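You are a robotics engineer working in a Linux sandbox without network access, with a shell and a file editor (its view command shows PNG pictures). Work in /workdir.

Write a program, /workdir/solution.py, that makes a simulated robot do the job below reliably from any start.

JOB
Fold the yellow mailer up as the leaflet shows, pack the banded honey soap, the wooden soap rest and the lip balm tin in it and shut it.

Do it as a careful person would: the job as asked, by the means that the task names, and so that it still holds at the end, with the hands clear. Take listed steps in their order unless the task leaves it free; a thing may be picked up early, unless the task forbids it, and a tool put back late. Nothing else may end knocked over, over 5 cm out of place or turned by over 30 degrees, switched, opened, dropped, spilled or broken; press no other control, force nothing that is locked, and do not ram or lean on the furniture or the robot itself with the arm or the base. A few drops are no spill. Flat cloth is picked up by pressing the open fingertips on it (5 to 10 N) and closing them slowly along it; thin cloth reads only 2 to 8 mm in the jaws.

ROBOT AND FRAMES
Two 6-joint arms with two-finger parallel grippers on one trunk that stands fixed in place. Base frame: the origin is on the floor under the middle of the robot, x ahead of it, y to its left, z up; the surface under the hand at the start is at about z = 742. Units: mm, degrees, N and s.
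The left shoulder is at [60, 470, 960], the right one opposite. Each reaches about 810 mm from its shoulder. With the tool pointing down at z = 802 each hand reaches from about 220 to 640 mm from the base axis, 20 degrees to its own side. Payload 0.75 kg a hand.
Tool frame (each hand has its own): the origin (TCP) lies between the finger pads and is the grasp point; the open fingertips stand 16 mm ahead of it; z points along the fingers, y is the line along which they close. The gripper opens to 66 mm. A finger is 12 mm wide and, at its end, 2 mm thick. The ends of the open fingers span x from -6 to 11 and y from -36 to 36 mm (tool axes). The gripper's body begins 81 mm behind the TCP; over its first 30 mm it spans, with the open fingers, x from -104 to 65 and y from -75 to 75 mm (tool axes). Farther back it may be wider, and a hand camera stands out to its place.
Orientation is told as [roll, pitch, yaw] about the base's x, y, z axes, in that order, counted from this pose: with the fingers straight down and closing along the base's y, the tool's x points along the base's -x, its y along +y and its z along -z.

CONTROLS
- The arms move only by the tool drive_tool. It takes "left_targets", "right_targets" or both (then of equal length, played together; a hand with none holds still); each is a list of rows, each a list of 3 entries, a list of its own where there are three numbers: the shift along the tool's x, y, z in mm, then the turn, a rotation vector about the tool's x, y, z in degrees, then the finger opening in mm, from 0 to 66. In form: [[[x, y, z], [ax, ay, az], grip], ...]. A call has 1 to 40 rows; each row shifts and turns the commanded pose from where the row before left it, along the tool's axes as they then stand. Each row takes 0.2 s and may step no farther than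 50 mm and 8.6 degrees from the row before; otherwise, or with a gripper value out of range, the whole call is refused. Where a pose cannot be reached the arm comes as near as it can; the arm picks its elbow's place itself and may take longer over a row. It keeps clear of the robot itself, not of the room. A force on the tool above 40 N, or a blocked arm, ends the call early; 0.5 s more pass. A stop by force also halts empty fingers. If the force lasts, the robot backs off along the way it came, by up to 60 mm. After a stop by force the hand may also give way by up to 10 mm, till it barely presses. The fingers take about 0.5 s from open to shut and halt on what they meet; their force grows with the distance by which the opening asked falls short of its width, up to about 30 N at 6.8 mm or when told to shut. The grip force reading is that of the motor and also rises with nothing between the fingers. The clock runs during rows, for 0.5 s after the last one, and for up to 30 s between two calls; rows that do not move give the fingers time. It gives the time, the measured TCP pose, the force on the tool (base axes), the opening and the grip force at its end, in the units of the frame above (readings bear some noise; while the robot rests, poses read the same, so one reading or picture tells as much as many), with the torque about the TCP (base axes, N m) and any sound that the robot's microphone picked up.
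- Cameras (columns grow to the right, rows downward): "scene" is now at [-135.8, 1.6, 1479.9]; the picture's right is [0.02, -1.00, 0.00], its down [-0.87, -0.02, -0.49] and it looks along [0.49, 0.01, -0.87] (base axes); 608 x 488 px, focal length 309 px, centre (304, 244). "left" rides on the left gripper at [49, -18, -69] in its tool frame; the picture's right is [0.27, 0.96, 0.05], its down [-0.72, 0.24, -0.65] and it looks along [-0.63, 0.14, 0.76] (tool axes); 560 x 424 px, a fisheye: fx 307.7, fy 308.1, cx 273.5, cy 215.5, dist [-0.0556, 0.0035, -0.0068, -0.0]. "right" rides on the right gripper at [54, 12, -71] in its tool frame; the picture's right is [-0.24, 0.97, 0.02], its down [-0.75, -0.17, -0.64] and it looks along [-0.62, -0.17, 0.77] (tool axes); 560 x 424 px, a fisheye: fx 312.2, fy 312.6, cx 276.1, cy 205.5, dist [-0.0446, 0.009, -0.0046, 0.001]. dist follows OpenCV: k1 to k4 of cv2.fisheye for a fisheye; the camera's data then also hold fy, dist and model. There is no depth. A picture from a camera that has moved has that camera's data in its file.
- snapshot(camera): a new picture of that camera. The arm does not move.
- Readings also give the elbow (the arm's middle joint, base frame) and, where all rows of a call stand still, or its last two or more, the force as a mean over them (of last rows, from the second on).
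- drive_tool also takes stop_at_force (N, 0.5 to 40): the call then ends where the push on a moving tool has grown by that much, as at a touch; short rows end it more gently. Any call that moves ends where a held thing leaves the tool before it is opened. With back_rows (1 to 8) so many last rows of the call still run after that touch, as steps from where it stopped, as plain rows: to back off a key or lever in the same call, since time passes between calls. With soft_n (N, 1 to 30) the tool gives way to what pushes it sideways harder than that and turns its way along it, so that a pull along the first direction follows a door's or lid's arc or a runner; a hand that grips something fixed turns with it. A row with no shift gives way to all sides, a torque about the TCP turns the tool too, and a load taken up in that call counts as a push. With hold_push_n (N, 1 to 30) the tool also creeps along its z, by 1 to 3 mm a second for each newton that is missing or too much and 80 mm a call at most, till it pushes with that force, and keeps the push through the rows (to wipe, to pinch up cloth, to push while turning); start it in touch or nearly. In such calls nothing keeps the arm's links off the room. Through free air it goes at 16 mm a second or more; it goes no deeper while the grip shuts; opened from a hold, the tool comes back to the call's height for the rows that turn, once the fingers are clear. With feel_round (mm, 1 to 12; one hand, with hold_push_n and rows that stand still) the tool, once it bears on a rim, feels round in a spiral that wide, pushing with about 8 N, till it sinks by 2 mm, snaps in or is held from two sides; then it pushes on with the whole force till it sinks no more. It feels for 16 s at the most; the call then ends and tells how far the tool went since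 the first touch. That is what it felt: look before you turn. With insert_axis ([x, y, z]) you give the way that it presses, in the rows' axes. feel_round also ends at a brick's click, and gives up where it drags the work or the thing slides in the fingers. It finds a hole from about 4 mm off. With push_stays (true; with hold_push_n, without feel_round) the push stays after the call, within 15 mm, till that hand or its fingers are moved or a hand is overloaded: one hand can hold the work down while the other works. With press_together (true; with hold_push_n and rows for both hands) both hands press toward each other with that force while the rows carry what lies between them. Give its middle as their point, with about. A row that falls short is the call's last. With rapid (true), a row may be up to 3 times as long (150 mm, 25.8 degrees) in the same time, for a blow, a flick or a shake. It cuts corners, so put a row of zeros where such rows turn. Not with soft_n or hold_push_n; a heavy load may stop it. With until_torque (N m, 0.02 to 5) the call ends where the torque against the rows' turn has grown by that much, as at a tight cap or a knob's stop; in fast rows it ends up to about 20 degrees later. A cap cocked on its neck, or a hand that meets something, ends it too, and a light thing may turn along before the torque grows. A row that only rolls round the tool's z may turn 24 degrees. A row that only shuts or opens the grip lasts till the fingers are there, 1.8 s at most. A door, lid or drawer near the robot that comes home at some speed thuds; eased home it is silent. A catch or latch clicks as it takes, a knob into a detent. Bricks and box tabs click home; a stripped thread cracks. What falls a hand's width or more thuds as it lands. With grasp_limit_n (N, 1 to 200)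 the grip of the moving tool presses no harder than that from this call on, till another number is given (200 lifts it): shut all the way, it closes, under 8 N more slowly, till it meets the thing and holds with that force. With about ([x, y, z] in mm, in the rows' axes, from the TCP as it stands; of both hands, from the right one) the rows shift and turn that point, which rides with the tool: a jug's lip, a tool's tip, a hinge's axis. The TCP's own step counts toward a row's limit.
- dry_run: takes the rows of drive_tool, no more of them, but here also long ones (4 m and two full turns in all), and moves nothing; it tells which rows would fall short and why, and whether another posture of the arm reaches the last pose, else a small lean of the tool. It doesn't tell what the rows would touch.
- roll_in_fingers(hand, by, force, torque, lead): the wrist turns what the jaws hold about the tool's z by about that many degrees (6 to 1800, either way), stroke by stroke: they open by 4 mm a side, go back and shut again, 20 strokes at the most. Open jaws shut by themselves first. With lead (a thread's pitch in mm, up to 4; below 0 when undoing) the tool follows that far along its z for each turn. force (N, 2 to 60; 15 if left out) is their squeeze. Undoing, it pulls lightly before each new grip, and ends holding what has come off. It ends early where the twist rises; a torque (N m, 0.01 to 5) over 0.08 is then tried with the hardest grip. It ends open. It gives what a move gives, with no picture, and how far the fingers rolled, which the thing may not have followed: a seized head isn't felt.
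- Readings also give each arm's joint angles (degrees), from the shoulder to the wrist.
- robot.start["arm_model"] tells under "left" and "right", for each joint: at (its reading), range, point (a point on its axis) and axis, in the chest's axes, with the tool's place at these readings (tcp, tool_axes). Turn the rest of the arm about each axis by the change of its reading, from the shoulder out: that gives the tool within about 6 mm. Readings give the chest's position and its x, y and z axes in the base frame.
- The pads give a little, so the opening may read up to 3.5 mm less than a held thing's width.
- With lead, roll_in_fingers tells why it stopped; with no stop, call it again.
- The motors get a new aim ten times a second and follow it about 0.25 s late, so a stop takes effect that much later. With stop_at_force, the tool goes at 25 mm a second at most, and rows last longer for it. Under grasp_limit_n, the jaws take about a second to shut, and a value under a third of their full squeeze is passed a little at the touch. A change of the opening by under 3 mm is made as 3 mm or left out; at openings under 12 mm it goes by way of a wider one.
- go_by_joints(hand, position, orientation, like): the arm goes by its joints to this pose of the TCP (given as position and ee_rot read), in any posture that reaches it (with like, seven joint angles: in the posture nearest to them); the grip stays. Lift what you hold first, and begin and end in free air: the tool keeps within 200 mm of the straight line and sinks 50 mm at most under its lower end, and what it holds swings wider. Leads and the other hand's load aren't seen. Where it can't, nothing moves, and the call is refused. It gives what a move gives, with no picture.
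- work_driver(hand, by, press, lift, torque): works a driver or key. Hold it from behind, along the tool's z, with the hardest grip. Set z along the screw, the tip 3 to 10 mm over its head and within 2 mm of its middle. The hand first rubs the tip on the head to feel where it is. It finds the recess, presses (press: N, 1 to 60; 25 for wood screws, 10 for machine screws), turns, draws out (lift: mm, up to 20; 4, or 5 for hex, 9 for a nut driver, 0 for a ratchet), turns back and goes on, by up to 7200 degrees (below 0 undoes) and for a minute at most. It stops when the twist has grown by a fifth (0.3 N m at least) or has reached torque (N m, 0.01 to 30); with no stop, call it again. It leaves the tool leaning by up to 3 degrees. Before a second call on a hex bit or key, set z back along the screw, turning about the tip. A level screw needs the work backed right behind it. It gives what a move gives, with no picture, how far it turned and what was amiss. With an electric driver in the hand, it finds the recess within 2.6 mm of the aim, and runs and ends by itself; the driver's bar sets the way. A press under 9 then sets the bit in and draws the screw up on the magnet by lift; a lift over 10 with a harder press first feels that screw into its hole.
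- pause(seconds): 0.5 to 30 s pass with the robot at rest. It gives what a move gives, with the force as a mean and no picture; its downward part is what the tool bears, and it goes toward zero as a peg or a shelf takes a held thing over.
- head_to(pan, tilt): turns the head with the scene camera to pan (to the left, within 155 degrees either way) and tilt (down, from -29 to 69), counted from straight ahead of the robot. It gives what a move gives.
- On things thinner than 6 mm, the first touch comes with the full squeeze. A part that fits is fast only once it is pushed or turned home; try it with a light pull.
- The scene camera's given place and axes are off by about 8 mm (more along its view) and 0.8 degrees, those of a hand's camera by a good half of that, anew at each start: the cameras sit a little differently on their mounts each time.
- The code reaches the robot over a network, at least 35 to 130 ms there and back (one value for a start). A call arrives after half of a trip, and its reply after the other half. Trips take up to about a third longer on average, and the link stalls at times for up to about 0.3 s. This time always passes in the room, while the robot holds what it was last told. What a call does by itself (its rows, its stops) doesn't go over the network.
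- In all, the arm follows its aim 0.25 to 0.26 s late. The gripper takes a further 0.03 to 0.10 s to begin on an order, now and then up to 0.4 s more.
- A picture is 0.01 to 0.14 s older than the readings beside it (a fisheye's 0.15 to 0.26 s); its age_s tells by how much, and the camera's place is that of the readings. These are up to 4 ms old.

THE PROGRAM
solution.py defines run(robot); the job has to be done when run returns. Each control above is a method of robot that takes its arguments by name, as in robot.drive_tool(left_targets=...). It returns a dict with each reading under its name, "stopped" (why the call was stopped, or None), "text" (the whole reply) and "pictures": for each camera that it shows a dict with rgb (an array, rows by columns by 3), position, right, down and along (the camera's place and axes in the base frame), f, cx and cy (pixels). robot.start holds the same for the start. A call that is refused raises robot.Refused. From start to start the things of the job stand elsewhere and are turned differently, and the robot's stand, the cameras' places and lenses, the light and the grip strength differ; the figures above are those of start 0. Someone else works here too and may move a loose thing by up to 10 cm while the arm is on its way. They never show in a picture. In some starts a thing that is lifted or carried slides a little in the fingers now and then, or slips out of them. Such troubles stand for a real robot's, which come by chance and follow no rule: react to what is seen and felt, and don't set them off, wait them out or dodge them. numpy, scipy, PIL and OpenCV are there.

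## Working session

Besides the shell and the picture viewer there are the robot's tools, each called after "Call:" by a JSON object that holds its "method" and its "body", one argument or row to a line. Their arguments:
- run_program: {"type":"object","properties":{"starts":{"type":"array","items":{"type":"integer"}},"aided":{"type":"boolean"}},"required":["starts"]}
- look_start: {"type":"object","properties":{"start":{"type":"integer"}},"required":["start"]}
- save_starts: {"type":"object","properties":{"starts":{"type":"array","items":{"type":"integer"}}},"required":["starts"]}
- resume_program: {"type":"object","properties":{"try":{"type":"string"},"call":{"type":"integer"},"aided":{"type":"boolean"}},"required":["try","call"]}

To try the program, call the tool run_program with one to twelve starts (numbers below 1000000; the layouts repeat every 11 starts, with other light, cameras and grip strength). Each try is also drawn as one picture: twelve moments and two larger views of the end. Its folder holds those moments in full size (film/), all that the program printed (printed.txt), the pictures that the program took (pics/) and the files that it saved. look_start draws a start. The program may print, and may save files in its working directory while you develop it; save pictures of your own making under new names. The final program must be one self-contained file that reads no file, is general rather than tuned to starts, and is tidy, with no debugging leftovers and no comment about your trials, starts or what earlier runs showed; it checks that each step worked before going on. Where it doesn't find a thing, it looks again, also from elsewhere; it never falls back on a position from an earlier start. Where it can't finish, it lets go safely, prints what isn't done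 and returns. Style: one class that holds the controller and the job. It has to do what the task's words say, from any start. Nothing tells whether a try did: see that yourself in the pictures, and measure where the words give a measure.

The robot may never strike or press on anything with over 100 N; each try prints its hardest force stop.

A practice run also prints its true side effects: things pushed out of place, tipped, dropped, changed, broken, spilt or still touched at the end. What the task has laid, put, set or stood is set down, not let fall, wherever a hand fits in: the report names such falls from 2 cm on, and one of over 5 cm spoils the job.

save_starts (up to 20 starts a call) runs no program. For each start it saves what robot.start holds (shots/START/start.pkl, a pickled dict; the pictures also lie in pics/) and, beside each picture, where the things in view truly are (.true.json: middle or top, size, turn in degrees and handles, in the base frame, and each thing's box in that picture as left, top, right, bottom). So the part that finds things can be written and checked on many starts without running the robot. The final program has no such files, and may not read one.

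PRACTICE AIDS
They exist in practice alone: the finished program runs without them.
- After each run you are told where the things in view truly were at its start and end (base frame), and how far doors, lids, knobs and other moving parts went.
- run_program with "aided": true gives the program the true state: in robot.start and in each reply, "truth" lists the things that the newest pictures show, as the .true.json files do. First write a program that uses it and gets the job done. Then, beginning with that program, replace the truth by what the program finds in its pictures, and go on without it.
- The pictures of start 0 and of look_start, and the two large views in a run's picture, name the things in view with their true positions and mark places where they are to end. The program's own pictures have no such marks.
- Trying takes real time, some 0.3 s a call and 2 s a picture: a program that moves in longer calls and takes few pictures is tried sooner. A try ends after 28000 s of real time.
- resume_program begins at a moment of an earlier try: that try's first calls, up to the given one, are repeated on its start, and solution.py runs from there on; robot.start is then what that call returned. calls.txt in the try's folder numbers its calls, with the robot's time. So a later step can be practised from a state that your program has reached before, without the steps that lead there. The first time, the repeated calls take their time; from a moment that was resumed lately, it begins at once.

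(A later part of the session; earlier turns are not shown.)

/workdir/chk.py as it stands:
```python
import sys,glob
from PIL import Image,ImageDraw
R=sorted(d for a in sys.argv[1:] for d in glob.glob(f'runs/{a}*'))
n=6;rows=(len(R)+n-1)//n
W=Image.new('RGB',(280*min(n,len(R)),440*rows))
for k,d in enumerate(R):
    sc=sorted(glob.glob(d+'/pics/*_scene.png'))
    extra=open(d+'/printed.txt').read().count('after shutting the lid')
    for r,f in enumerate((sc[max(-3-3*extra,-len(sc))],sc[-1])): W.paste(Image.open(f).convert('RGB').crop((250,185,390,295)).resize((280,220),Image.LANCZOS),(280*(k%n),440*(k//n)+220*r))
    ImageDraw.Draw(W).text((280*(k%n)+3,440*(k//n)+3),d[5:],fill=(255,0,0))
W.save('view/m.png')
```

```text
truly, parts that move: yellow mailer right inner wall turns from 90 (shut) to 0 (open) degrees: 0 at the start, -0.1 to 109.4 on the way, 86.5 at the end; yellow mailer right wall top turns from 90 (shut) to 0 (open) degrees: 0 at the start, -0.1 to 98.4 on the way, 92.8 at the end; yellow mailer right outer wall turns from 90 (shut) to 0 (open) degrees: 0 at the start, -0.5 to 90.4 on the way, 89.6 at the end; yellow mailer right front ear turns from 90 (shut) to 0 (open) degrees: -0 at the start, -76.6 to 172 on the way, 89.5 at the end; yellow mailer right back ear turns from 90 (shut) to 0 (open) degrees: 0 at the start, 0 to 172 on the way, 89.5 at the end; yellow mailer left outer wall turns from 90 (shut) to 0 (open) degrees: -0 at the start, -2.3 to 90.5 on the way, 89.6 at the end; yellow mailer left front ear turns from 90 (shut) to 0 (open) degrees: -0 at the start, -76.6 to 172 on the way, 89.5 at the end; yellow mailer left wall top turns from 90 (shut) to 0 (open) degrees: 0 at the start, 0 to 99 on the way, 93.2 at the end
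Not right yet after drawing the blank into place.
Not right yet after folding the front wall.

start 164: the program ran to its end; ended at 1246 s after 547 calls; force stops 0; side effects: none; picture: runs/096_start164/film.png
truly, at the start (base frame, mm): yellow mailer middle [368.0, 118.0, 733.0], turned -85.0 degrees; banded honey soap middle [434.0, 523.0, 742.0], turned 175.0 degrees; yellow mailer inside top [373.0, 118.0, 734.0], turned -85.0 degrees; wooden soap rest middle [546.0, -174.0, 740.0], turned -18.0 degrees; lip balm tin middle [383.0, -188.0, 741.0], turned -109.0 degrees; yellow mailer right inner wall middle [384.0, -73.0, 733.0], turned to 0.0 degrees (shut 90.0, open 0.0); yellow mailer right wall top middle [382.0, -43.0, 733.0], turned to 0.0 degrees (shut 90.0, open 0.0); yellow mailer left outer wall middle [358.0, 248.0, 733.0], turned to -0.0 degrees (shut 90.0, open 0.0); yellow mailer right outer wall middle [379.0, -12.0, 733.0], turned to -0.0 degrees (shut 90.0, open 0.0); yellow mailer left wall top middle [355.0, 279.0, 733.0], turned to 0.0 degrees (shut 90.0, open 0.0); yellow mailer left front ear middle [277.0, 235.0, 733.0], turned to -0.0 degrees (shut 90.0, open 0.0); yellow mailer left back ear middle [440.0, 248.0, 733.0], turned to 0.0 degrees (shut 90.0, open 0.0); yellow mailer left inner wall middle [353.0, 310.0, 733.0], turned to 0.0 degrees (shut 90.0, open 0.0); yellow mailer right back ear middle [460.0, 2.0, 733.0], turned to 0.0 degrees (shut 90.0, open 0.0); yellow mailer right front ear middle [297.0, -12.0, 733.0], turned to -0.0 degrees (shut 90.0, open 0.0); yellow mailer front wall middle [286.0, 111.0, 733.0], turned to 0.0 degrees (shut 90.0, open 0.0)
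truly, at the end (base frame, mm): yellow mailer right wall top middle [360.0, -96.0, 788.0], turned to 93.5 degrees (shut 90.0, open 0.0); yellow mailer left wall top middle [363.0, 104.0, 788.0], turned to 88.1 degrees (shut 90.0, open 0.0); yellow mailer right outer wall middle [360.0, -99.0, 761.0], turned to 89.5 degrees (shut 90.0, open 0.0); yellow mailer left outer wall middle [363.0, 107.0, 761.0], turned to 89.5 degrees (shut 90.0, open 0.0); yellow mailer right inner wall middle [360.0, -92.0, 760.0], turned to 85.7 degrees (shut 90.0, open 0.0); yellow mailer left inner wall middle [363.0, 100.0, 761.0], turned to 91.2 degrees (shut 90.0, open 0.0); yellow mailer lid middle [362.0, 4.0, 786.0], turned to 91.1 degrees (shut 90.0, open 0.0); yellow mailer front wall middle [306.0, 5.0, 760.0], turned to 89.1 degrees (shut 90.0, open 0.0); kitchen roll middle [292.0, 665.0, 846.0], turned -111.0 degrees; surface cleaner bottle middle [724.0, -278.0, 844.0], turned 138.0 degrees; charcoal soap middle [383.0, -277.0, 476.0], turned -87.0 degrees; carrot soap middle [381.0, -222.0, 476.0], turned -89.0 degrees; lavender soap middle [386.0, -332.0, 476.0], turned -85.0 degrees
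truly, parts that move: yellow mailer right inner wall turns from 90 (shut) to 0 (open) degrees: 0 at the start, 0 to 109 on the way, 85.7 at the end; yellow mailer right wall top turns from 90 (shut) to 0 (open) degrees: 0 at the start, 0 to 99.1 on the way, 93.5 at the end; yellow mailer left outer wall turns from 90 (shut) to 0 (open) degrees: -0 at the start, -2.2 to 90.5 on the way, 89.5 at the end; yellow mailer right outer wall turns from 90 (shut) to 0 (open) degrees: -0 at the start, -1 to 90.5 on the way, 89.5 at the end; yellow mailer left wall top turns from 90 (shut) to 0 (open) degrees: 0 at the start, 0 to 98.3 on the way, 88.1 at the end; yellow mailer left front ear turns from 90 (shut) to 0 (open) degrees: -0 at the start, -75.2 to 172 on the way, 89.5 at the end; yellow mailer left back ear turns from 90 (shut) to 0 (open) degrees: 0 at the start, -0.1 to 172 on the way, 89.5 at the end; yellow mailer left inner wall turns from 90 (shut) to 0 (open) degrees: 0 at the start, 0 to 107.2 on the way, 91.2 at the end
Not right yet after drawing the blank into place.
Not right yet after folding the front wall.

start 165: the program ran to its end; ended at 1189 s after 524 calls; force stops 0; side effects: none; picture: runs/096_start165/film.png
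truly, at the start (base frame, mm): yellow mailer middle [333.0, -40.0, 744.0], turned -99.0 degrees; banded honey soap middle [450.0, 317.0, 753.0], turned 56.0 degrees; yellow mailer inside top [337.0, -41.0, 745.0], turned -99.0 degrees; wooden soap rest middle [491.0, -316.0, 751.0], turned 89.0 degrees; lip balm tin middle [370.0, -297.0, 752.0], turned -73.0 degrees; yellow mailer left outer wall middle [355.0, 95.0, 744.0], turned to -0.0 degrees (shut 90.0, open 0.0); yellow mailer left wall top middle [360.0, 128.0, 744.0], turned to 0.0 degrees (shut 90.0, open 0.0); yellow mailer left front ear middle [268.0, 99.0, 744.0], turned to -0.0 degrees (shut 90.0, open 0.0); yellow mailer left back ear middle [438.0, 72.0, 744.0], turned to 0.0 degrees (shut 90.0, open 0.0); yellow mailer left inner wall middle [365.0, 161.0, 744.0], turned to 0.0 degrees (shut 90.0, open 0.0); yellow mailer front wall middle [246.0, -26.0, 744.0], turned to 0.0 degrees (shut 90.0, open 0.0); yellow mailer back wall middle [419.0, -55.0, 744.0], turned to -0.0 degrees (shut 90.0, open 0.0); yellow mailer right inner wall middle [300.0, -242.0, 744.0], turned to 0.0 degrees (shut 90.0, open 0.0); yellow mailer right back ear middle [397.0, -180.0, 744.0], turned to 0.0 degrees (shut 90.0, open 0.0); yellow mailer left lid wing middle [523.0, 47.0, 744.0], turned to 0.0 degrees (shut 90.0, open 0.0); yellow mailer right wall top middle [305.0, -209.0, 744.0], turned to 0.0 degrees (shut 90.0, open 0.0)
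truly, at the end (base frame, mm): yellow mailer right wall top middle [363.0, -98.0, 805.0], turned to 90.7 degrees (shut 90.0, open 0.0); yellow mailer left wall top middle [382.0, 107.0, 805.0], turned to 93.2 degrees (shut 90.0, open 0.0); yellow mailer right outer wall middle [363.0, -101.0, 775.0], turned to 89.6 degrees (shut 90.0, open 0.0); yellow mailer left outer wall middle [383.0, 110.0, 775.0], turned to 89.6 degrees (shut 90.0, open 0.0); yellow mailer right inner wall middle [364.0, -94.0, 775.0], turned to 88.6 degrees (shut 90.0, open 0.0); yellow mailer left inner wall middle [382.0, 103.0, 775.0], turned to 86.2 degrees (shut 90.0, open 0.0); yellow mailer lid middle [373.0, 5.0, 803.0], turned to 91.3 degrees (shut 90.0, open 0.0); yellow mailer front wall middle [316.0, 10.0, 774.0], turned to 89.3 degrees (shut 90.0, open 0.0); surface cleaner bottle middle [467.0, 537.0, 855.0], turned 35.0 degrees; mailer leaflet middle [698.0, 383.0, 875.0], turned -90.0 degrees; soda crystals tub middle [711.0, -449.0, 798.0], turned -81.0 degrees
truly, parts that move: yellow mailer left outer wall turns from 90 (shut) to 0 (open) degrees: -0 at the start, -2.5 to 90.5 on the way, 89.6 at the end; yellow mailer left wall top turns from 90 (shut) to 0 (open) degrees: 0 at the start, 0 to 98.4 on the way, 93.2 at the end; yellow mailer left front ear turns from 90 (shut) to 0 (open) degrees: -0 at the start, -77.3 to 172 on the way, 89.5 at the end; yellow mailer left back ear turns from 90 (shut) to 0 (open) degrees: 0 at the start, -0.2 to 172 on the way, 89.5 at the end; yellow mailer left inner wall turns from 90 (shut) to 0 (open) degrees: 0 at the start, 0 to 107.1 on the way, 86.2 at the end; yellow mailer front wall turns from 90 (shut) to 0 (open) degrees: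 0 at the start, -23.6 to 162.3 on the way, 89.3 at the end; yellow mailer back wall turns from 90 (shut) to 0 (open) degrees: -0 at the start, -0 to 137.6 on the way, 91.1 at the end; yellow mailer right inner wall turns from 90 (shut) to 0 (open) degrees: 0 at the start, 0 to 107.3 on the way, 88.6 at the end
Not right yet after folding the front wall.
While packing the wooden soap rest: the fingers missed the wooden soap rest.
Not right yet after packing the wooden soap rest.

start 166: the program ran to its end; ended at 1176 s after 521 calls; force stops 0; side effects: none; picture: runs/096_start166/film.png
truly, at the start (base frame, mm): yellow mailer middle [423.0, 119.0, 744.0], turned -65.0 degrees; banded honey soap middle [352.0, 433.0, 753.0], turned 85.0 degrees; yellow mailer inside top [426.0, 121.0, 745.0], turned -65.0 degrees; wooden soap rest middle [537.0, -208.0, 751.0], turned -123.0 degrees; lip balm tin middle [364.0, -221.0, 751.0], turned -66.0 degrees; yellow mailer left outer wall middle [366.0, 241.0, 744.0], turned to -0.0 degrees (shut 90.0, open 0.0); yellow mailer left front ear middle [301.0, 199.0, 744.0], turned to -0.0 degrees (shut 90.0, open 0.0); yellow mailer left wall top middle [353.0, 270.0, 744.0], turned to 0.0 degrees (shut 90.0, open 0.0); yellow mailer left back ear middle [441.0, 264.0, 744.0], turned to 0.0 degrees (shut 90.0, open 0.0); yellow mailer left inner wall middle [339.0, 299.0, 744.0], turned to 0.0 degrees (shut 90.0, open 0.0); yellow mailer front wall middle [352.0, 86.0, 744.0], turned to -0.0 degrees (shut 90.0, open 0.0); yellow mailer back wall middle [495.0, 153.0, 744.0], turned to -0.0 degrees (shut 90.0, open 0.0); yellow mailer right front ear middle [405.0, -26.0, 744.0], turned to -0.0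 degrees (shut 90.0, open 0.0); yellow mailer left lid wing middle [516.0, 289.0, 744.0], turned to 0.0 degrees (shut 90.0, open 0.0); yellow mailer lid middle [565.0, 185.0, 744.0], turned to -0.0 degrees (shut 90.0, open 0.0); yellow mailer right outer wall middle [480.0, -3.0, 744.0], turned to -0.0 degrees (shut 90.0, open 0.0)
truly, at the end (base frame, mm): yellow mailer left wall top middle [372.0, 104.0, 801.0], turned to 93.4 degrees (shut 90.0, open 0.0); yellow mailer right wall top middle [365.0, -100.0, 801.0], turned to 93.7 degrees (shut 90.0, open 0.0); yellow mailer left outer wall middle [373.0, 108.0, 773.0], turned to 89.5 degrees (shut 90.0, open 0.0); yellow mailer right outer wall middle [365.0, -103.0, 773.0], turned to 89.5 degrees (shut 90.0, open 0.0); yellow mailer left inner wall middle [372.0, 101.0, 773.0], turned to 85.8 degrees (shut 90.0, open 0.0); yellow mailer right inner wall middle [365.0, -96.0, 773.0], turned to 85.6 degrees (shut 90.0, open 0.0); yellow mailer right lid wing middle [366.0, -88.0, 778.0], turned to 99.7 degrees (shut 90.0, open 0.0); yellow mailer lid middle [369.0, 2.0, 799.0], turned to 91.4 degrees (shut 90.0, open 0.0); yellow mailer front wall middle [318.0, 4.0, 772.0], turned to 89.1 degrees (shut 90.0, open 0.0); surface cleaner bottle middle [484.0, 630.0, 854.0], turned -107.0 degrees; soda crystals tub middle [715.0, -339.0, 798.0], turned 99.0 degrees
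truly, parts that move: yellow mailer left outer wall turns from 90 (shut) to 0 (open) degrees: -0 at the start, -1.4 to 90.5 on the way, 89.5 at the end; yellow mailer left front ear turns from 90 (shut) to 0 (open) degrees: -0 at the start, -73.4 to 172 on the way, 89.4 at the end; yellow mailer left wall top turns from 90 (shut) to 0 (open) degrees: 0 at the start, 0 to 99.1 on the way, 93.4 at the end; yellow mailer left back ear turns from 90 (shut) to 0 (open) degrees: 0 at the start, -0.1 to 172 on the way, 89.4 at the end; yellow mailer left inner wall turns from 90 (shut) to 0 (open) degrees: 0 at the start, 0 to 109 on the way, 85.8 at the end; yellow mailer front wall turns from 90 (shut) to 0 (open) degrees: -0 at the start, -14.8 to 161.1 on the way, 89.1 at the end; yellow mailer back wall turns from 90 (shut) to 0 (open) degrees: -0 at the start, -0 to 135.7 on the way, 91.3 at the end; yellow mailer right front ear turns from 90 (shut) to 0 (open) degrees: -0 at the start, -73.4 to 172 on the way, 89.4 at the end
Not right yet after folding the front wall.

start 167: the program ran to its end; ended at 1232 s after 516 calls; force stops 0; side effects: none; picture: runs/096_start167/film.png
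truly, at the start (base frame, mm): yellow mailer middle [325.0, -34.0, 741.0], turned -122.0 degrees; banded honey soap middle [470.0, 340.0, 750.0], turned -89.0 degrees; yellow mailer inside top [328.0, -37.0, 742.0], turned -122.0 degrees; wooden soap rest middle [403.0, -341.0, 748.0], turned -111.0 degrees; lip balm tin middle [329.0, -299.0, 748.0], turned -118.0 degrees; yellow mailer right back ear middle [335.0, -178.0, 741.0], turned to 0.0 degrees (shut 90.0, open 0.0); yellow mailer right lid wing middle [414.0, -216.0, 741.0], turned to 0.0 degrees (shut 90.0, open 0.0); yellow mailer right outer wall middle [258.0, -142.0, 741.0], turned to -0.0 degrees (shut 90.0, open 0.0); yellow mailer right wall top middle [240.0, -171.0, 741.0], turned to 0.0 degrees (shut 90.0, open 0.0); yellow mailer back wall middle [398.0, -80.0, 741.0], turned to -0.0 degrees (shut 90.0, open 0.0); yellow mailer right inner wall middle [222.0, -200.0, 741.0], turned to 0.0 degrees (shut 90.0, open 0.0); yellow mailer lid middle [470.0, -125.0, 741.0], turned to -0.0 degrees (shut 90.0, open 0.0); yellow mailer tuck flap middle [539.0, -168.0, 741.0], turned to -0.0 degrees (shut 90.0, open 0.0); yellow mailer right front ear middle [191.0, -89.0, 741.0], turned to -0.0 degrees (shut 90.0, open 0.0); yellow mailer front wall middle [252.0, 11.0, 741.0], turned to 0.0 degrees (shut 90.0, open 0.0); yellow mailer left front ear middle [314.0, 110.0, 741.0], turned to -0.0 degrees (shut 90.0, open 0.0)
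truly, at the end (base frame, mm): yellow mailer right wall top middle [362.0, -103.0, 803.0], turned to 93.1 degrees (shut 90.0, open 0.0); yellow mailer left wall top middle [376.0, 82.0, 803.0], turned to 92.7 degrees (shut 90.0, open 0.0); yellow mailer right outer wall middle [362.0, -106.0, 772.0], turned to 89.6 degrees (shut 90.0, open 0.0); yellow mailer left outer wall middle [376.0, 85.0, 772.0], turned to 89.6 degrees (shut 90.0, open 0.0); yellow mailer right inner wall middle [362.0, -99.0, 772.0], turned to 86.2 degrees (shut 90.0, open 0.0); yellow mailer right lid wing middle [363.0, -92.0, 778.0], turned to 97.9 degrees (shut 90.0, open 0.0); yellow mailer left inner wall middle [375.0, 78.0, 772.0], turned to 86.6 degrees (shut 90.0, open 0.0); yellow mailer lid middle [369.0, -11.0, 801.0], turned to 91.3 degrees (shut 90.0, open 0.0); yellow mailer front wall middle [313.0, -6.0, 772.0], turned to 89.2 degrees (shut 90.0, open 0.0); surface cleaner bottle middle [544.0, -536.0, 852.0], turned 90.0 degrees; kitchen roll middle [594.0, 495.0, 854.0], turned -21.0 degrees
truly, parts that move: yellow mailer right back ear turns from 90 (shut) to 0 (open) degrees: 0 at the start, 0 to 172 on the way, 89.5 at the end; yellow mailer right lid wing turns from 90 (shut) to 0 (open) degrees: 0 at the start, 0 to 167.3 on the way, 97.9 at the end; yellow mailer right outer wall turns from 90 (shut) to 0 (open) degrees: -0 at the start, -0 to 90.4 on the way, 89.6 at the end; yellow mailer right wall top turns from 90 (shut) to 0 (open) degrees: 0 at the start, 0 to 98.1 on the way, 93.1 at the end; yellow mailer back wall turns from 90 (shut) to 0 (open) degrees: -0 at the start, -0 to 138 on the way, 91.2 at the end; yellow mailer right inner wall turns from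 90 (shut) to 0 (open) degrees: 0 at the start, 0 to 109.5 on the way, 86.2 at the end; yellow mailer lid turns from 90 (shut) to 0 (open) degrees: -0 at the start, -4.7 to 91.3 on the way, 91.3 at the end; yellow mailer tuck flap turns from 90 (shut) to 0 (open) degrees: -0 at the start, -0 to 115 on the way, 88.3 at the end
Not right yet after drawing the blank into place.
Not right yet after folding the front wall.

start 168: the program ran to its end; ended at 1119 s after 499 calls; force stops 0; side effects: none; picture: runs/096_start168/film.png
truly, at the start (base frame, mm): yellow mailer middle [354.0, 41.0, 741.0], turned -91.0 degrees; banded honey soap middle [450.0, 353.0, 751.0], turned -13.0 degrees; yellow mailer inside top [359.0, 41.0, 742.0], turned -91.0 degrees; wooden soap rest middle [540.0, -209.0, 747.0], turned -3.0 degrees; lip balm tin middle [330.0, -267.0, 748.0], turned -117.0 degrees; yellow mailer right inner wall middle [353.0, -140.0, 741.0], turned to 0.0 degrees (shut 90.0, open 0.0); yellow mailer right wall top middle [353.0, -110.0, 741.0], turned to 0.0 degrees (shut 90.0, open 0.0); yellow mailer right outer wall middle [353.0, -80.0, 741.0], turned to -0.0 degrees (shut 90.0, open 0.0); yellow mailer right back ear middle [435.0, -75.0, 741.0], turned to 0.0 degrees (shut 90.0, open 0.0); yellow mailer right front ear middle [271.0, -73.0, 741.0], turned to -0.0 degrees (shut 90.0, open 0.0); yellow mailer left outer wall middle [356.0, 161.0, 741.0], turned to -0.0 degrees (shut 90.0, open 0.0); yellow mailer right lid wing middle [519.0, -62.0, 741.0], turned to 0.0 degrees (shut 90.0, open 0.0); yellow mailer left wall top middle [356.0, 191.0, 741.0], turned to 0.0 degrees (shut 90.0, open 0.0); yellow mailer left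 front ear middle [274.0, 156.0, 741.0], turned to -0.0 degrees (shut 90.0, open 0.0); yellow mailer left inner wall middle [356.0, 221.0, 741.0], turned to 0.0 degrees (shut 90.0, open 0.0); yellow mailer left back ear middle [438.0, 154.0, 741.0], turned to 0.0 degrees (shut 90.0, open 0.0)
truly, at the end (base frame, mm): yellow mailer right wall top middle [361.0, -95.0, 795.0], turned to 91.2 degrees (shut 90.0, open 0.0); yellow mailer left wall top middle [385.0, 84.0, 794.0], turned to 93.1 degrees (shut 90.0, open 0.0); yellow mailer right outer wall middle [361.0, -98.0, 768.0], turned to 89.5 degrees (shut 90.0, open 0.0); yellow mailer left outer wall middle [385.0, 87.0, 768.0], turned to 89.5 degrees (shut 90.0, open 0.0); yellow mailer right inner wall middle [362.0, -91.0, 768.0], turned to 88.0 degrees (shut 90.0, open 0.0); yellow mailer left inner wall middle [384.0, 80.0, 768.0], turned to 86.1 degrees (shut 90.0, open 0.0); yellow mailer lid middle [373.0, -5.0, 792.0], turned to 91.2 degrees (shut 90.0, open 0.0); yellow mailer front wall middle [317.0, 2.0, 767.0], turned to 89.2 degrees (shut 90.0, open 0.0); kitchen roll middle [717.0, -378.0, 854.0], turned 3.0 degrees
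truly, parts that move: yellow mailer right inner wall turns from 90 (shut) to 0 (open) degrees: 0 at the start, -0.1 to 109 on the way, 88 at the end; yellow mailer right wall top turns from 90 (shut) to 0 (open) degrees: 0 at the start, 0 to 99.1 on the way, 91.2 at the end; yellow mailer right outer wall turns from 90 (shut) to 0 (open) degrees: -0 at the start, -0.9 to 90.6 on the way, 89.5 at the end; yellow mailer right back ear turns from 90 (shut) to 0 (open) degrees: 0 at the start, 0 to 172 on the way, 89.5 at the end; yellow mailer right front ear turns from 90 (shut) to 0 (open) degrees: -0 at the start, -50.3 to 172 on the way, 89.5 at the end; yellow mailer left outer wall turns from 90 (shut) to 0 (open) degrees: -0 at the start, -2.4 to 90.6 on the way, 89.5 at the end; yellow mailer right lid wing turns from 90 (shut) to 0 (open) degrees: 0 at the start, 0 to 168.4 on the way, 99 at the end; yellow mailer left wall top turns from 90 (shut) to 0 (open) degrees: 0 at the start, 0 to 99.1 on the way, 93.1 at the end
While packing the lip balm tin: the fingers missed the lip balm tin.
Not right yet after packing the lip balm tin.

start 169: the program ran to its end; ended at 1149 s after 489 calls; force stops 0; side effects: none; picture: runs/096_start169/film.png
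truly, at the start (base frame, mm): yellow mailer middle [389.0, -14.0, 750.0], turned -120.0 degrees; banded honey soap middle [460.0, 401.0, 759.0], turned 129.0 degrees; yellow mailer inside top [393.0, -16.0, 751.0], turned -120.0 degrees; wooden soap rest middle [558.0, -280.0, 757.0], turned 13.0 degrees; lip balm tin middle [410.0, -237.0, 758.0], turned -116.0 degrees; yellow mailer left front ear middle [379.0, 130.0, 750.0], turned to -0.0 degrees (shut 90.0, open 0.0); yellow mailer front wall middle [317.0, 27.0, 750.0], turned to 0.0 degrees (shut 90.0, open 0.0); yellow mailer left outer wall middle [455.0, 98.0, 750.0], turned to -0.0 degrees (shut 90.0, open 0.0); yellow mailer right wall top middle [307.0, -156.0, 750.0], turned to 0.0 degrees (shut 90.0, open 0.0); yellow mailer right outer wall middle [324.0, -127.0, 750.0], turned to -0.0 degrees (shut 90.0, open 0.0); yellow mailer left wall top middle [472.0, 127.0, 750.0], turned to 0.0 degrees (shut 90.0, open 0.0); yellow mailer right inner wall middle [290.0, -185.0, 750.0], turned to 0.0 degrees (shut 90.0, open 0.0); yellow mailer left inner wall middle [489.0, 156.0, 750.0], turned to 0.0 degrees (shut 90.0, open 0.0); yellow mailer right back ear middle [400.0, -159.0, 750.0], turned to 0.0 degrees (shut 90.0, open 0.0); yellow mailer right front ear middle [258.0, -77.0, 750.0], turned to -0.0 degrees (shut 90.0, open 0.0); yellow mailer left back ear middle [521.0, 48.0, 750.0], turned to 0.0 degrees (shut 90.0, open 0.0)
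truly, at the end (base frame, mm): yellow mailer left wall top middle [374.0, 98.0, 811.0], turned to 92.7 degrees (shut 90.0, open 0.0); yellow mailer right wall top middle [376.0, -95.0, 810.0], turned to 93.6 degrees (shut 90.0, open 0.0); yellow mailer left outer wall middle [374.0, 101.0, 780.0], turned to 89.6 degrees (shut 90.0, open 0.0); yellow mailer right outer wall middle [376.0, -99.0, 780.0], turned to 89.6 degrees (shut 90.0, open 0.0); yellow mailer left inner wall middle [374.0, 94.0, 780.0], turned to 86.6 degrees (shut 90.0, open 0.0); yellow mailer right inner wall middle [376.0, -92.0, 780.0], turned to 85.7 degrees (shut 90.0, open 0.0); yellow mailer right lid wing middle [377.0, -84.0, 786.0], turned to 99.1 degrees (shut 90.0, open 0.0); yellow mailer lid middle [375.0, 1.0, 808.0], turned to 91.5 degrees (shut 90.0, open 0.0); yellow mailer front wall middle [321.0, 1.0, 780.0], turned to 89.3 degrees (shut 90.0, open 0.0); surface cleaner bottle middle [403.0, 588.0, 861.0], turned -3.0 degrees; mailer leaflet middle [762.0, 354.0, 881.0], turned -81.0 degrees
truly, parts that move: yellow mailer left front ear turns from 90 (shut) to 0 (open) degrees: -0 at the start, -72 to 172 on the way, 89.5 at the end; yellow mailer front wall turns from 90 (shut) to 0 (open) degrees: 0 at the start, -19.6 to 160.8 on the way, 89.3 at the end; yellow mailer left outer wall turns from 90 (shut) to 0 (open) degrees: -0 at the start, -2.5 to 90.5 on the way, 89.6 at the end; yellow mailer right wall top turns from 90 (shut) to 0 (open) degrees: 0 at the start, 0 to 99.2 on the way, 93.6 at the end; yellow mailer right outer wall turns from 90 (shut) to 0 (open) degrees: -0 at the start, -0.2 to 90.5 on the way, 89.6 at the end; yellow mailer left wall top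 turns from 90 (shut) to 0 (open) degrees: 0 at the start, 0 to 99.1 on the way, 92.7 at the end; yellow mailer right inner wall turns from 90 (shut) to 0 (open) degrees: 0 at the start, 0 to 100.6 on the way, 85.7 at the end; yellow mailer left inner wall turns from 90 (shut) to 0 (open) degrees: 0 at the start, 0 to 109.3 on the way, 86.6 at the end
Not right yet after drawing the blank into place.

start 170: the program ran to its end; ended at 1220 s after 535 calls; force stops 0; side effects: none; picture: runs/096_start170/film.png
truly, at the start (base frame, mm): yellow mailer middle [359.0, 95.0, 743.0], turned -140.0 degrees; banded honey soap middle [340.0, 411.0, 752.0], turned -4.0 degrees; yellow mailer inside top [361.0, 92.0, 744.0], turned -140.0 degrees; wooden soap rest middle [499.0, -246.0, 750.0], turned -101.0 degrees; lip balm tin middle [368.0, -230.0, 750.0], turned -104.0 degrees; yellow mailer left front ear middle [390.0, 235.0, 743.0], turned to -0.0 degrees (shut 90.0, open 0.0); yellow mailer right lid wing middle [392.0, -106.0, 743.0], turned to 0.0 degrees (shut 90.0, open 0.0); yellow mailer right back ear middle [327.0, -44.0, 743.0], turned to 0.0 degrees (shut 90.0, open 0.0); yellow mailer front wall middle [302.0, 162.0, 743.0], turned to 0.0 degrees (shut 90.0, open 0.0); yellow mailer left outer wall middle [453.0, 176.0, 743.0], turned to -0.0 degrees (shut 90.0, open 0.0); yellow mailer left wall top middle [480.0, 199.0, 743.0], turned to 0.0 degrees (shut 90.0, open 0.0); yellow mailer right wall top middle [237.0, -8.0, 743.0], turned to -0.0 degrees (shut 90.0, open 0.0); yellow mailer right inner wall middle [211.0, -30.0, 743.0], turned to -0.0 degrees (shut 90.0, open 0.0); yellow mailer right outer wall middle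 [264.0, 15.0, 743.0], turned to -0.0 degrees (shut 90.0, open 0.0); yellow mailer left inner wall middle [506.0, 221.0, 743.0], turned to 0.0 degrees (shut 90.0, open 0.0); yellow mailer lid middle [471.0, -37.0, 743.0], turned to -0.0 degrees (shut 90.0, open 0.0)
truly, at the end (base frame, mm): yellow mailer right wall top middle [355.0, -97.0, 806.0], turned to 93.1 degrees (shut 90.0, open 0.0); yellow mailer left wall top middle [370.0, 82.0, 806.0], turned to 93.4 degrees (shut 90.0, open 0.0); yellow mailer right outer wall middle [355.0, -100.0, 775.0], turned to 89.6 degrees (shut 90.0, open 0.0); yellow mailer left outer wall middle [371.0, 86.0, 775.0], turned to 89.6 degrees (shut 90.0, open 0.0); yellow mailer right inner wall middle [356.0, -93.0, 775.0], turned to 86.2 degrees (shut 90.0, open 0.0); yellow mailer left inner wall middle [370.0, 78.0, 774.0], turned to 86.0 degrees (shut 90.0, open 0.0); yellow mailer right lid wing middle [357.0, -86.0, 780.0], turned to 97.6 degrees (shut 90.0, open 0.0); yellow mailer lid middle [363.0, -7.0, 803.0], turned to 91.5 degrees (shut 90.0, open 0.0); yellow mailer front wall middle [306.0, -3.0, 774.0], turned to 89.4 degrees (shut 90.0, open 0.0); surface cleaner bottle middle [373.0, 606.0, 854.0], turned 84.0 degrees; kitchen roll middle [685.0, -407.0, 856.0], turned -75.0 degrees; mailer leaflet middle [658.0, 461.0, 874.0], turned -78.0 degrees
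truly, parts that move: yellow mailer left front ear turns from 90 (shut) to 0 (open) degrees: -0 at the start, -77.1 to 172 on the way, 89.5 at the end; yellow mailer right lid wing turns from 90 (shut) to 0 (open) degrees: 0 at the start, 0 to 167.1 on the way, 97.6 at the end; yellow mailer right back ear turns from 90 (shut) to 0 (open) degrees: 0 at the start, 0 to 172 on the way, 89.5 at the end; yellow mailer front wall turns from 90 (shut) to 0 (open) degrees: 0 at the start, -22 to 162.3 on the way, 89.4 at the end; yellow mailer left outer wall turns from 90 (shut) to 0 (open) degrees: -0 at the start, -2.9 to 90.5 on the way, 89.6 at the end; yellow mailer left wall top turns from 90 (shut) to 0 (open) degrees: 0 at the start, 0 to 99.1 on the way, 93.4 at the end; yellow mailer right wall top turns from 90 (shut) to 0 (open) degrees: -0 at the start, -0 to 98.9 on the way, 93.1 at the end; yellow mailer right inner wall turns from 90 (shut) to 0 (open) degrees: -0 at the start, -0 to 109.7 on the way, 86.2 at the end
Not right yet after drawing the blank into place.
Not right yet after folding the front wall.

start 171: the program ran to its end; ended at 1615 s after 697 calls; force stops 0; side effects: none; picture: runs/096_start171/film.png
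truly, at the start (base frame, mm): yellow mailer middle [333.0, 129.0, 747.0], turned -94.0 degrees; banded honey soap middle [392.0, 418.0, 756.0], turned 119.0 degrees; yellow mailer inside top [337.0, 128.0, 748.0], turned -94.0 degrees; wooden soap rest middle [506.0, -208.0, 754.0], turned 25.0 degrees; lip balm tin middle [343.0, -194.0, 754.0], turned -85.0 degrees; yellow mailer front wall middle [248.0, 134.0, 747.0], turned to 0.0 degrees (shut 90.0, open 0.0); yellow mailer left outer wall middle [342.0, 258.0, 747.0], turned to -0.0 degrees (shut 90.0, open 0.0); yellow mailer left front ear middle [257.0, 255.0, 747.0], turned to -0.0 degrees (shut 90.0, open 0.0); yellow mailer right wall top middle [322.0, -33.0, 747.0], turned to 0.0 degrees (shut 90.0, open 0.0); yellow mailer right inner wall middle [320.0, -64.0, 747.0], turned to 0.0 degrees (shut 90.0, open 0.0); yellow mailer right outer wall middle [325.0, 0.0, 747.0], turned to -0.0 degrees (shut 90.0, open 0.0); yellow mailer back wall middle [418.0, 123.0, 747.0], turned to -0.0 degrees (shut 90.0, open 0.0); yellow mailer left wall top middle [344.0, 290.0, 747.0], turned to 0.0 degrees (shut 90.0, open 0.0); yellow mailer right front ear middle [241.0, 13.0, 747.0], turned to -0.0 degrees (shut 90.0, open 0.0); yellow mailer left back ear middle [425.0, 244.0, 747.0], turned to 0.0 degrees (shut 90.0, open 0.0); yellow mailer left inner wall middle [346.0, 322.0, 747.0], turned to 0.0 degrees (shut 90.0, open 0.0)
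truly, at the end (base frame, mm): yellow mailer right wall top middle [377.0, -98.0, 805.0], turned to 90.8 degrees (shut 90.0, open 0.0); yellow mailer left wall top middle [377.0, 96.0, 805.0], turned to 92.4 degrees (shut 90.0, open 0.0); yellow mailer right outer wall middle [377.0, -101.0, 776.0], turned to 89.5 degrees (shut 90.0, open 0.0); yellow mailer left outer wall middle [377.0, 100.0, 776.0], turned to 89.5 degrees (shut 90.0, open 0.0); yellow mailer right inner wall middle [377.0, -94.0, 776.0], turned to 88.5 degrees (shut 90.0, open 0.0); yellow mailer left inner wall middle [377.0, 92.0, 776.0], turned to 86.9 degrees (shut 90.0, open 0.0); yellow mailer lid middle [378.0, -1.0, 802.0], turned to 91.3 degrees (shut 90.0, open 0.0); yellow mailer front wall middle [320.0, -1.0, 775.0], turned to 89.3 degrees (shut 90.0, open 0.0); soda crystals tub middle [633.0, -362.0, 801.0], turned 115.0 degrees; kitchen roll middle [406.0, 653.0, 860.0], turned -84.0 degrees
truly, parts that move: yellow mailer front wall turns from 90 (shut) to 0 (open) degrees: 0 at the start, -19.6 to 160.3 on the way, 89.3 at the end; yellow mailer left outer wall turns from 90 (shut) to 0 (open) degrees: -0 at the start, -2.2 to 90.5 on the way, 89.5 at the end; yellow mailer left front ear turns from 90 (shut) to 0 (open) degrees: -0 at the start, -70.8 to 172 on the way, 89.5 at the end; yellow mailer right wall top turns from 90 (shut) to 0 (open) degrees: 0 at the start, 0 to 99.1 on the way, 90.8 at the end; yellow mailer right inner wall turns from 90 (shut) to 0 (open) degrees: 0 at the start, 0 to 109.3 on the way, 88.5 at the end; yellow mailer right outer wall turns from 90 (shut) to 0 (open) degrees: -0 at the start, -1.3 to 90.5 on the way, 89.5 at the end; yellow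 mailer back wall turns from 90 (shut) to 0 (open) degrees: -0 at the start, -0 to 137.3 on the way, 91.1 at the end; yellow mailer left wall top turns from 90 (shut) to 0 (open) degrees: 0 at the start, 0 to 98 on the way, 92.4 at the end
Not right yet after folding the front wall.
Not right yet after folding the right lid wing.
Not right yet after folding the right lid wing.
Not right yet after folding the right lid wing.
Not right yet after folding the right lid wing.
```

```bash
cd /workdir && python3 chk.py 096 && ls runs | tail -15 && ls runs/096_start162 runs/096_start162/film
```

```text
092_start151
093_start151
094_start151
095_start151
096_start161
096_start162
096_start163
096_start164
096_start165
096_start166
096_start167
096_start168
096_start169
096_start170
096_start171
runs/096_start162:
calls.txt
film
film.png
pics
printed.txt
solution.py

runs/096_start162/film:
00_0s.png
01_97s.png
02_232s.png
03_410s.png
04_513s.png
05_734s.png
06_753s.png
07_805s.png
08_836s.png
09_867s.png
10_906s.png
11_941s.png
```

View /workdir/view/m.png

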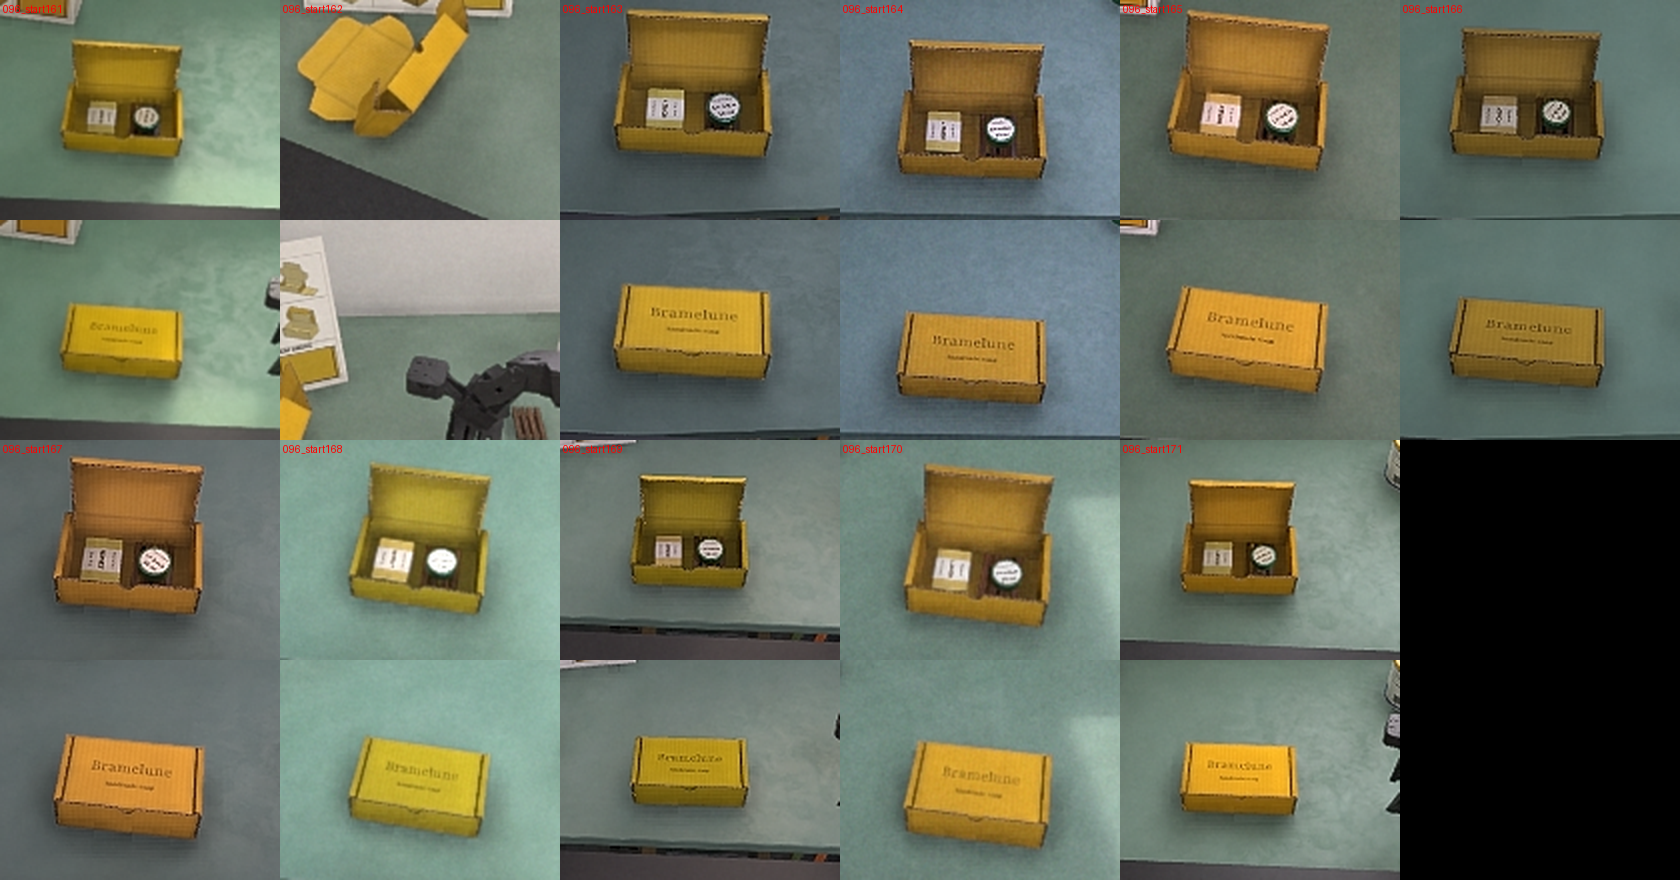

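View /workdir/runs/096_start162/film.png

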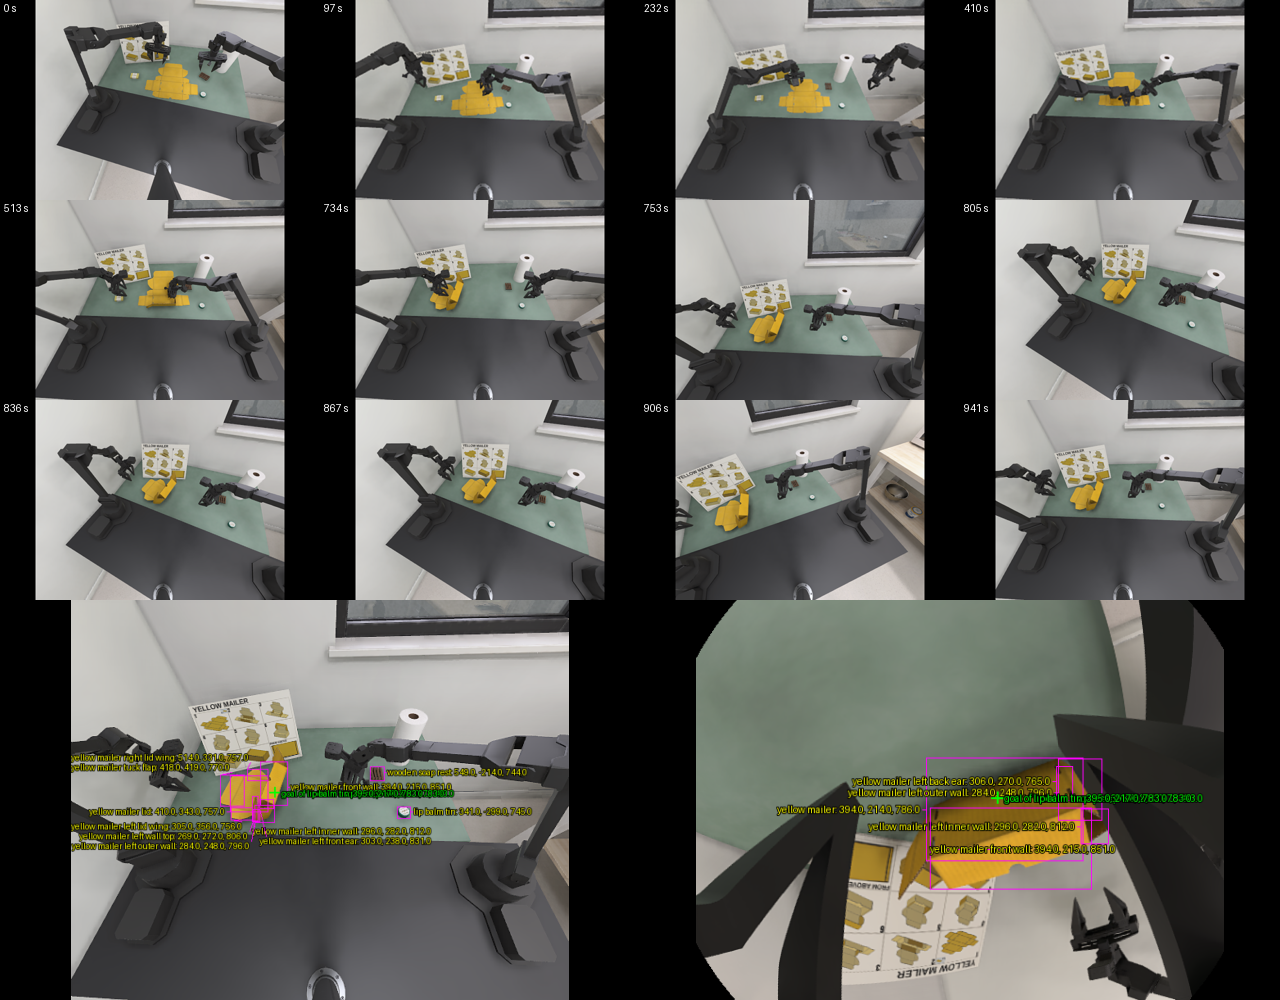

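```bash
cd /workdir && cat runs/096_start162/printed.txt && wc -l src/*.py solution.py && diff solution.py final_v6.py && echo same
```

```text
While locking the left side wall: the mailer was lost from sight.
While locking the left side wall: the mailer was lost from sight.
While locking the left side wall: the mailer was lost from sight.
While locking the left side wall: the mailer was lost from sight.
While locking the left side wall: the mailer was lost from sight.
While locking the left side wall: the mailer was lost from sight.
Stopped: locking the left side wall did not work. Not done: lock the left side, lock the right side, pack the banded honey soap, pack the wooden soap rest, pack the lip balm tin, fold the left wing, fold the right wing, fold the tuck flap, shut the lid.
   122 src/a_head.py
    41 src/b_kin.py
   204 src/c_move.py
    88 src/cc_box.py
   234 src/d_see.py
   130 src/e_locate.py
    98 src/ee_things.py
   139 src/f_fold.py
    57 src/g_ears.py
    82 src/h_sides.py
   174 src/i_pack.py
    98 src/j_lid.py
   224 src/k_job.py
  1691 solution.py
  3382 total
same
```

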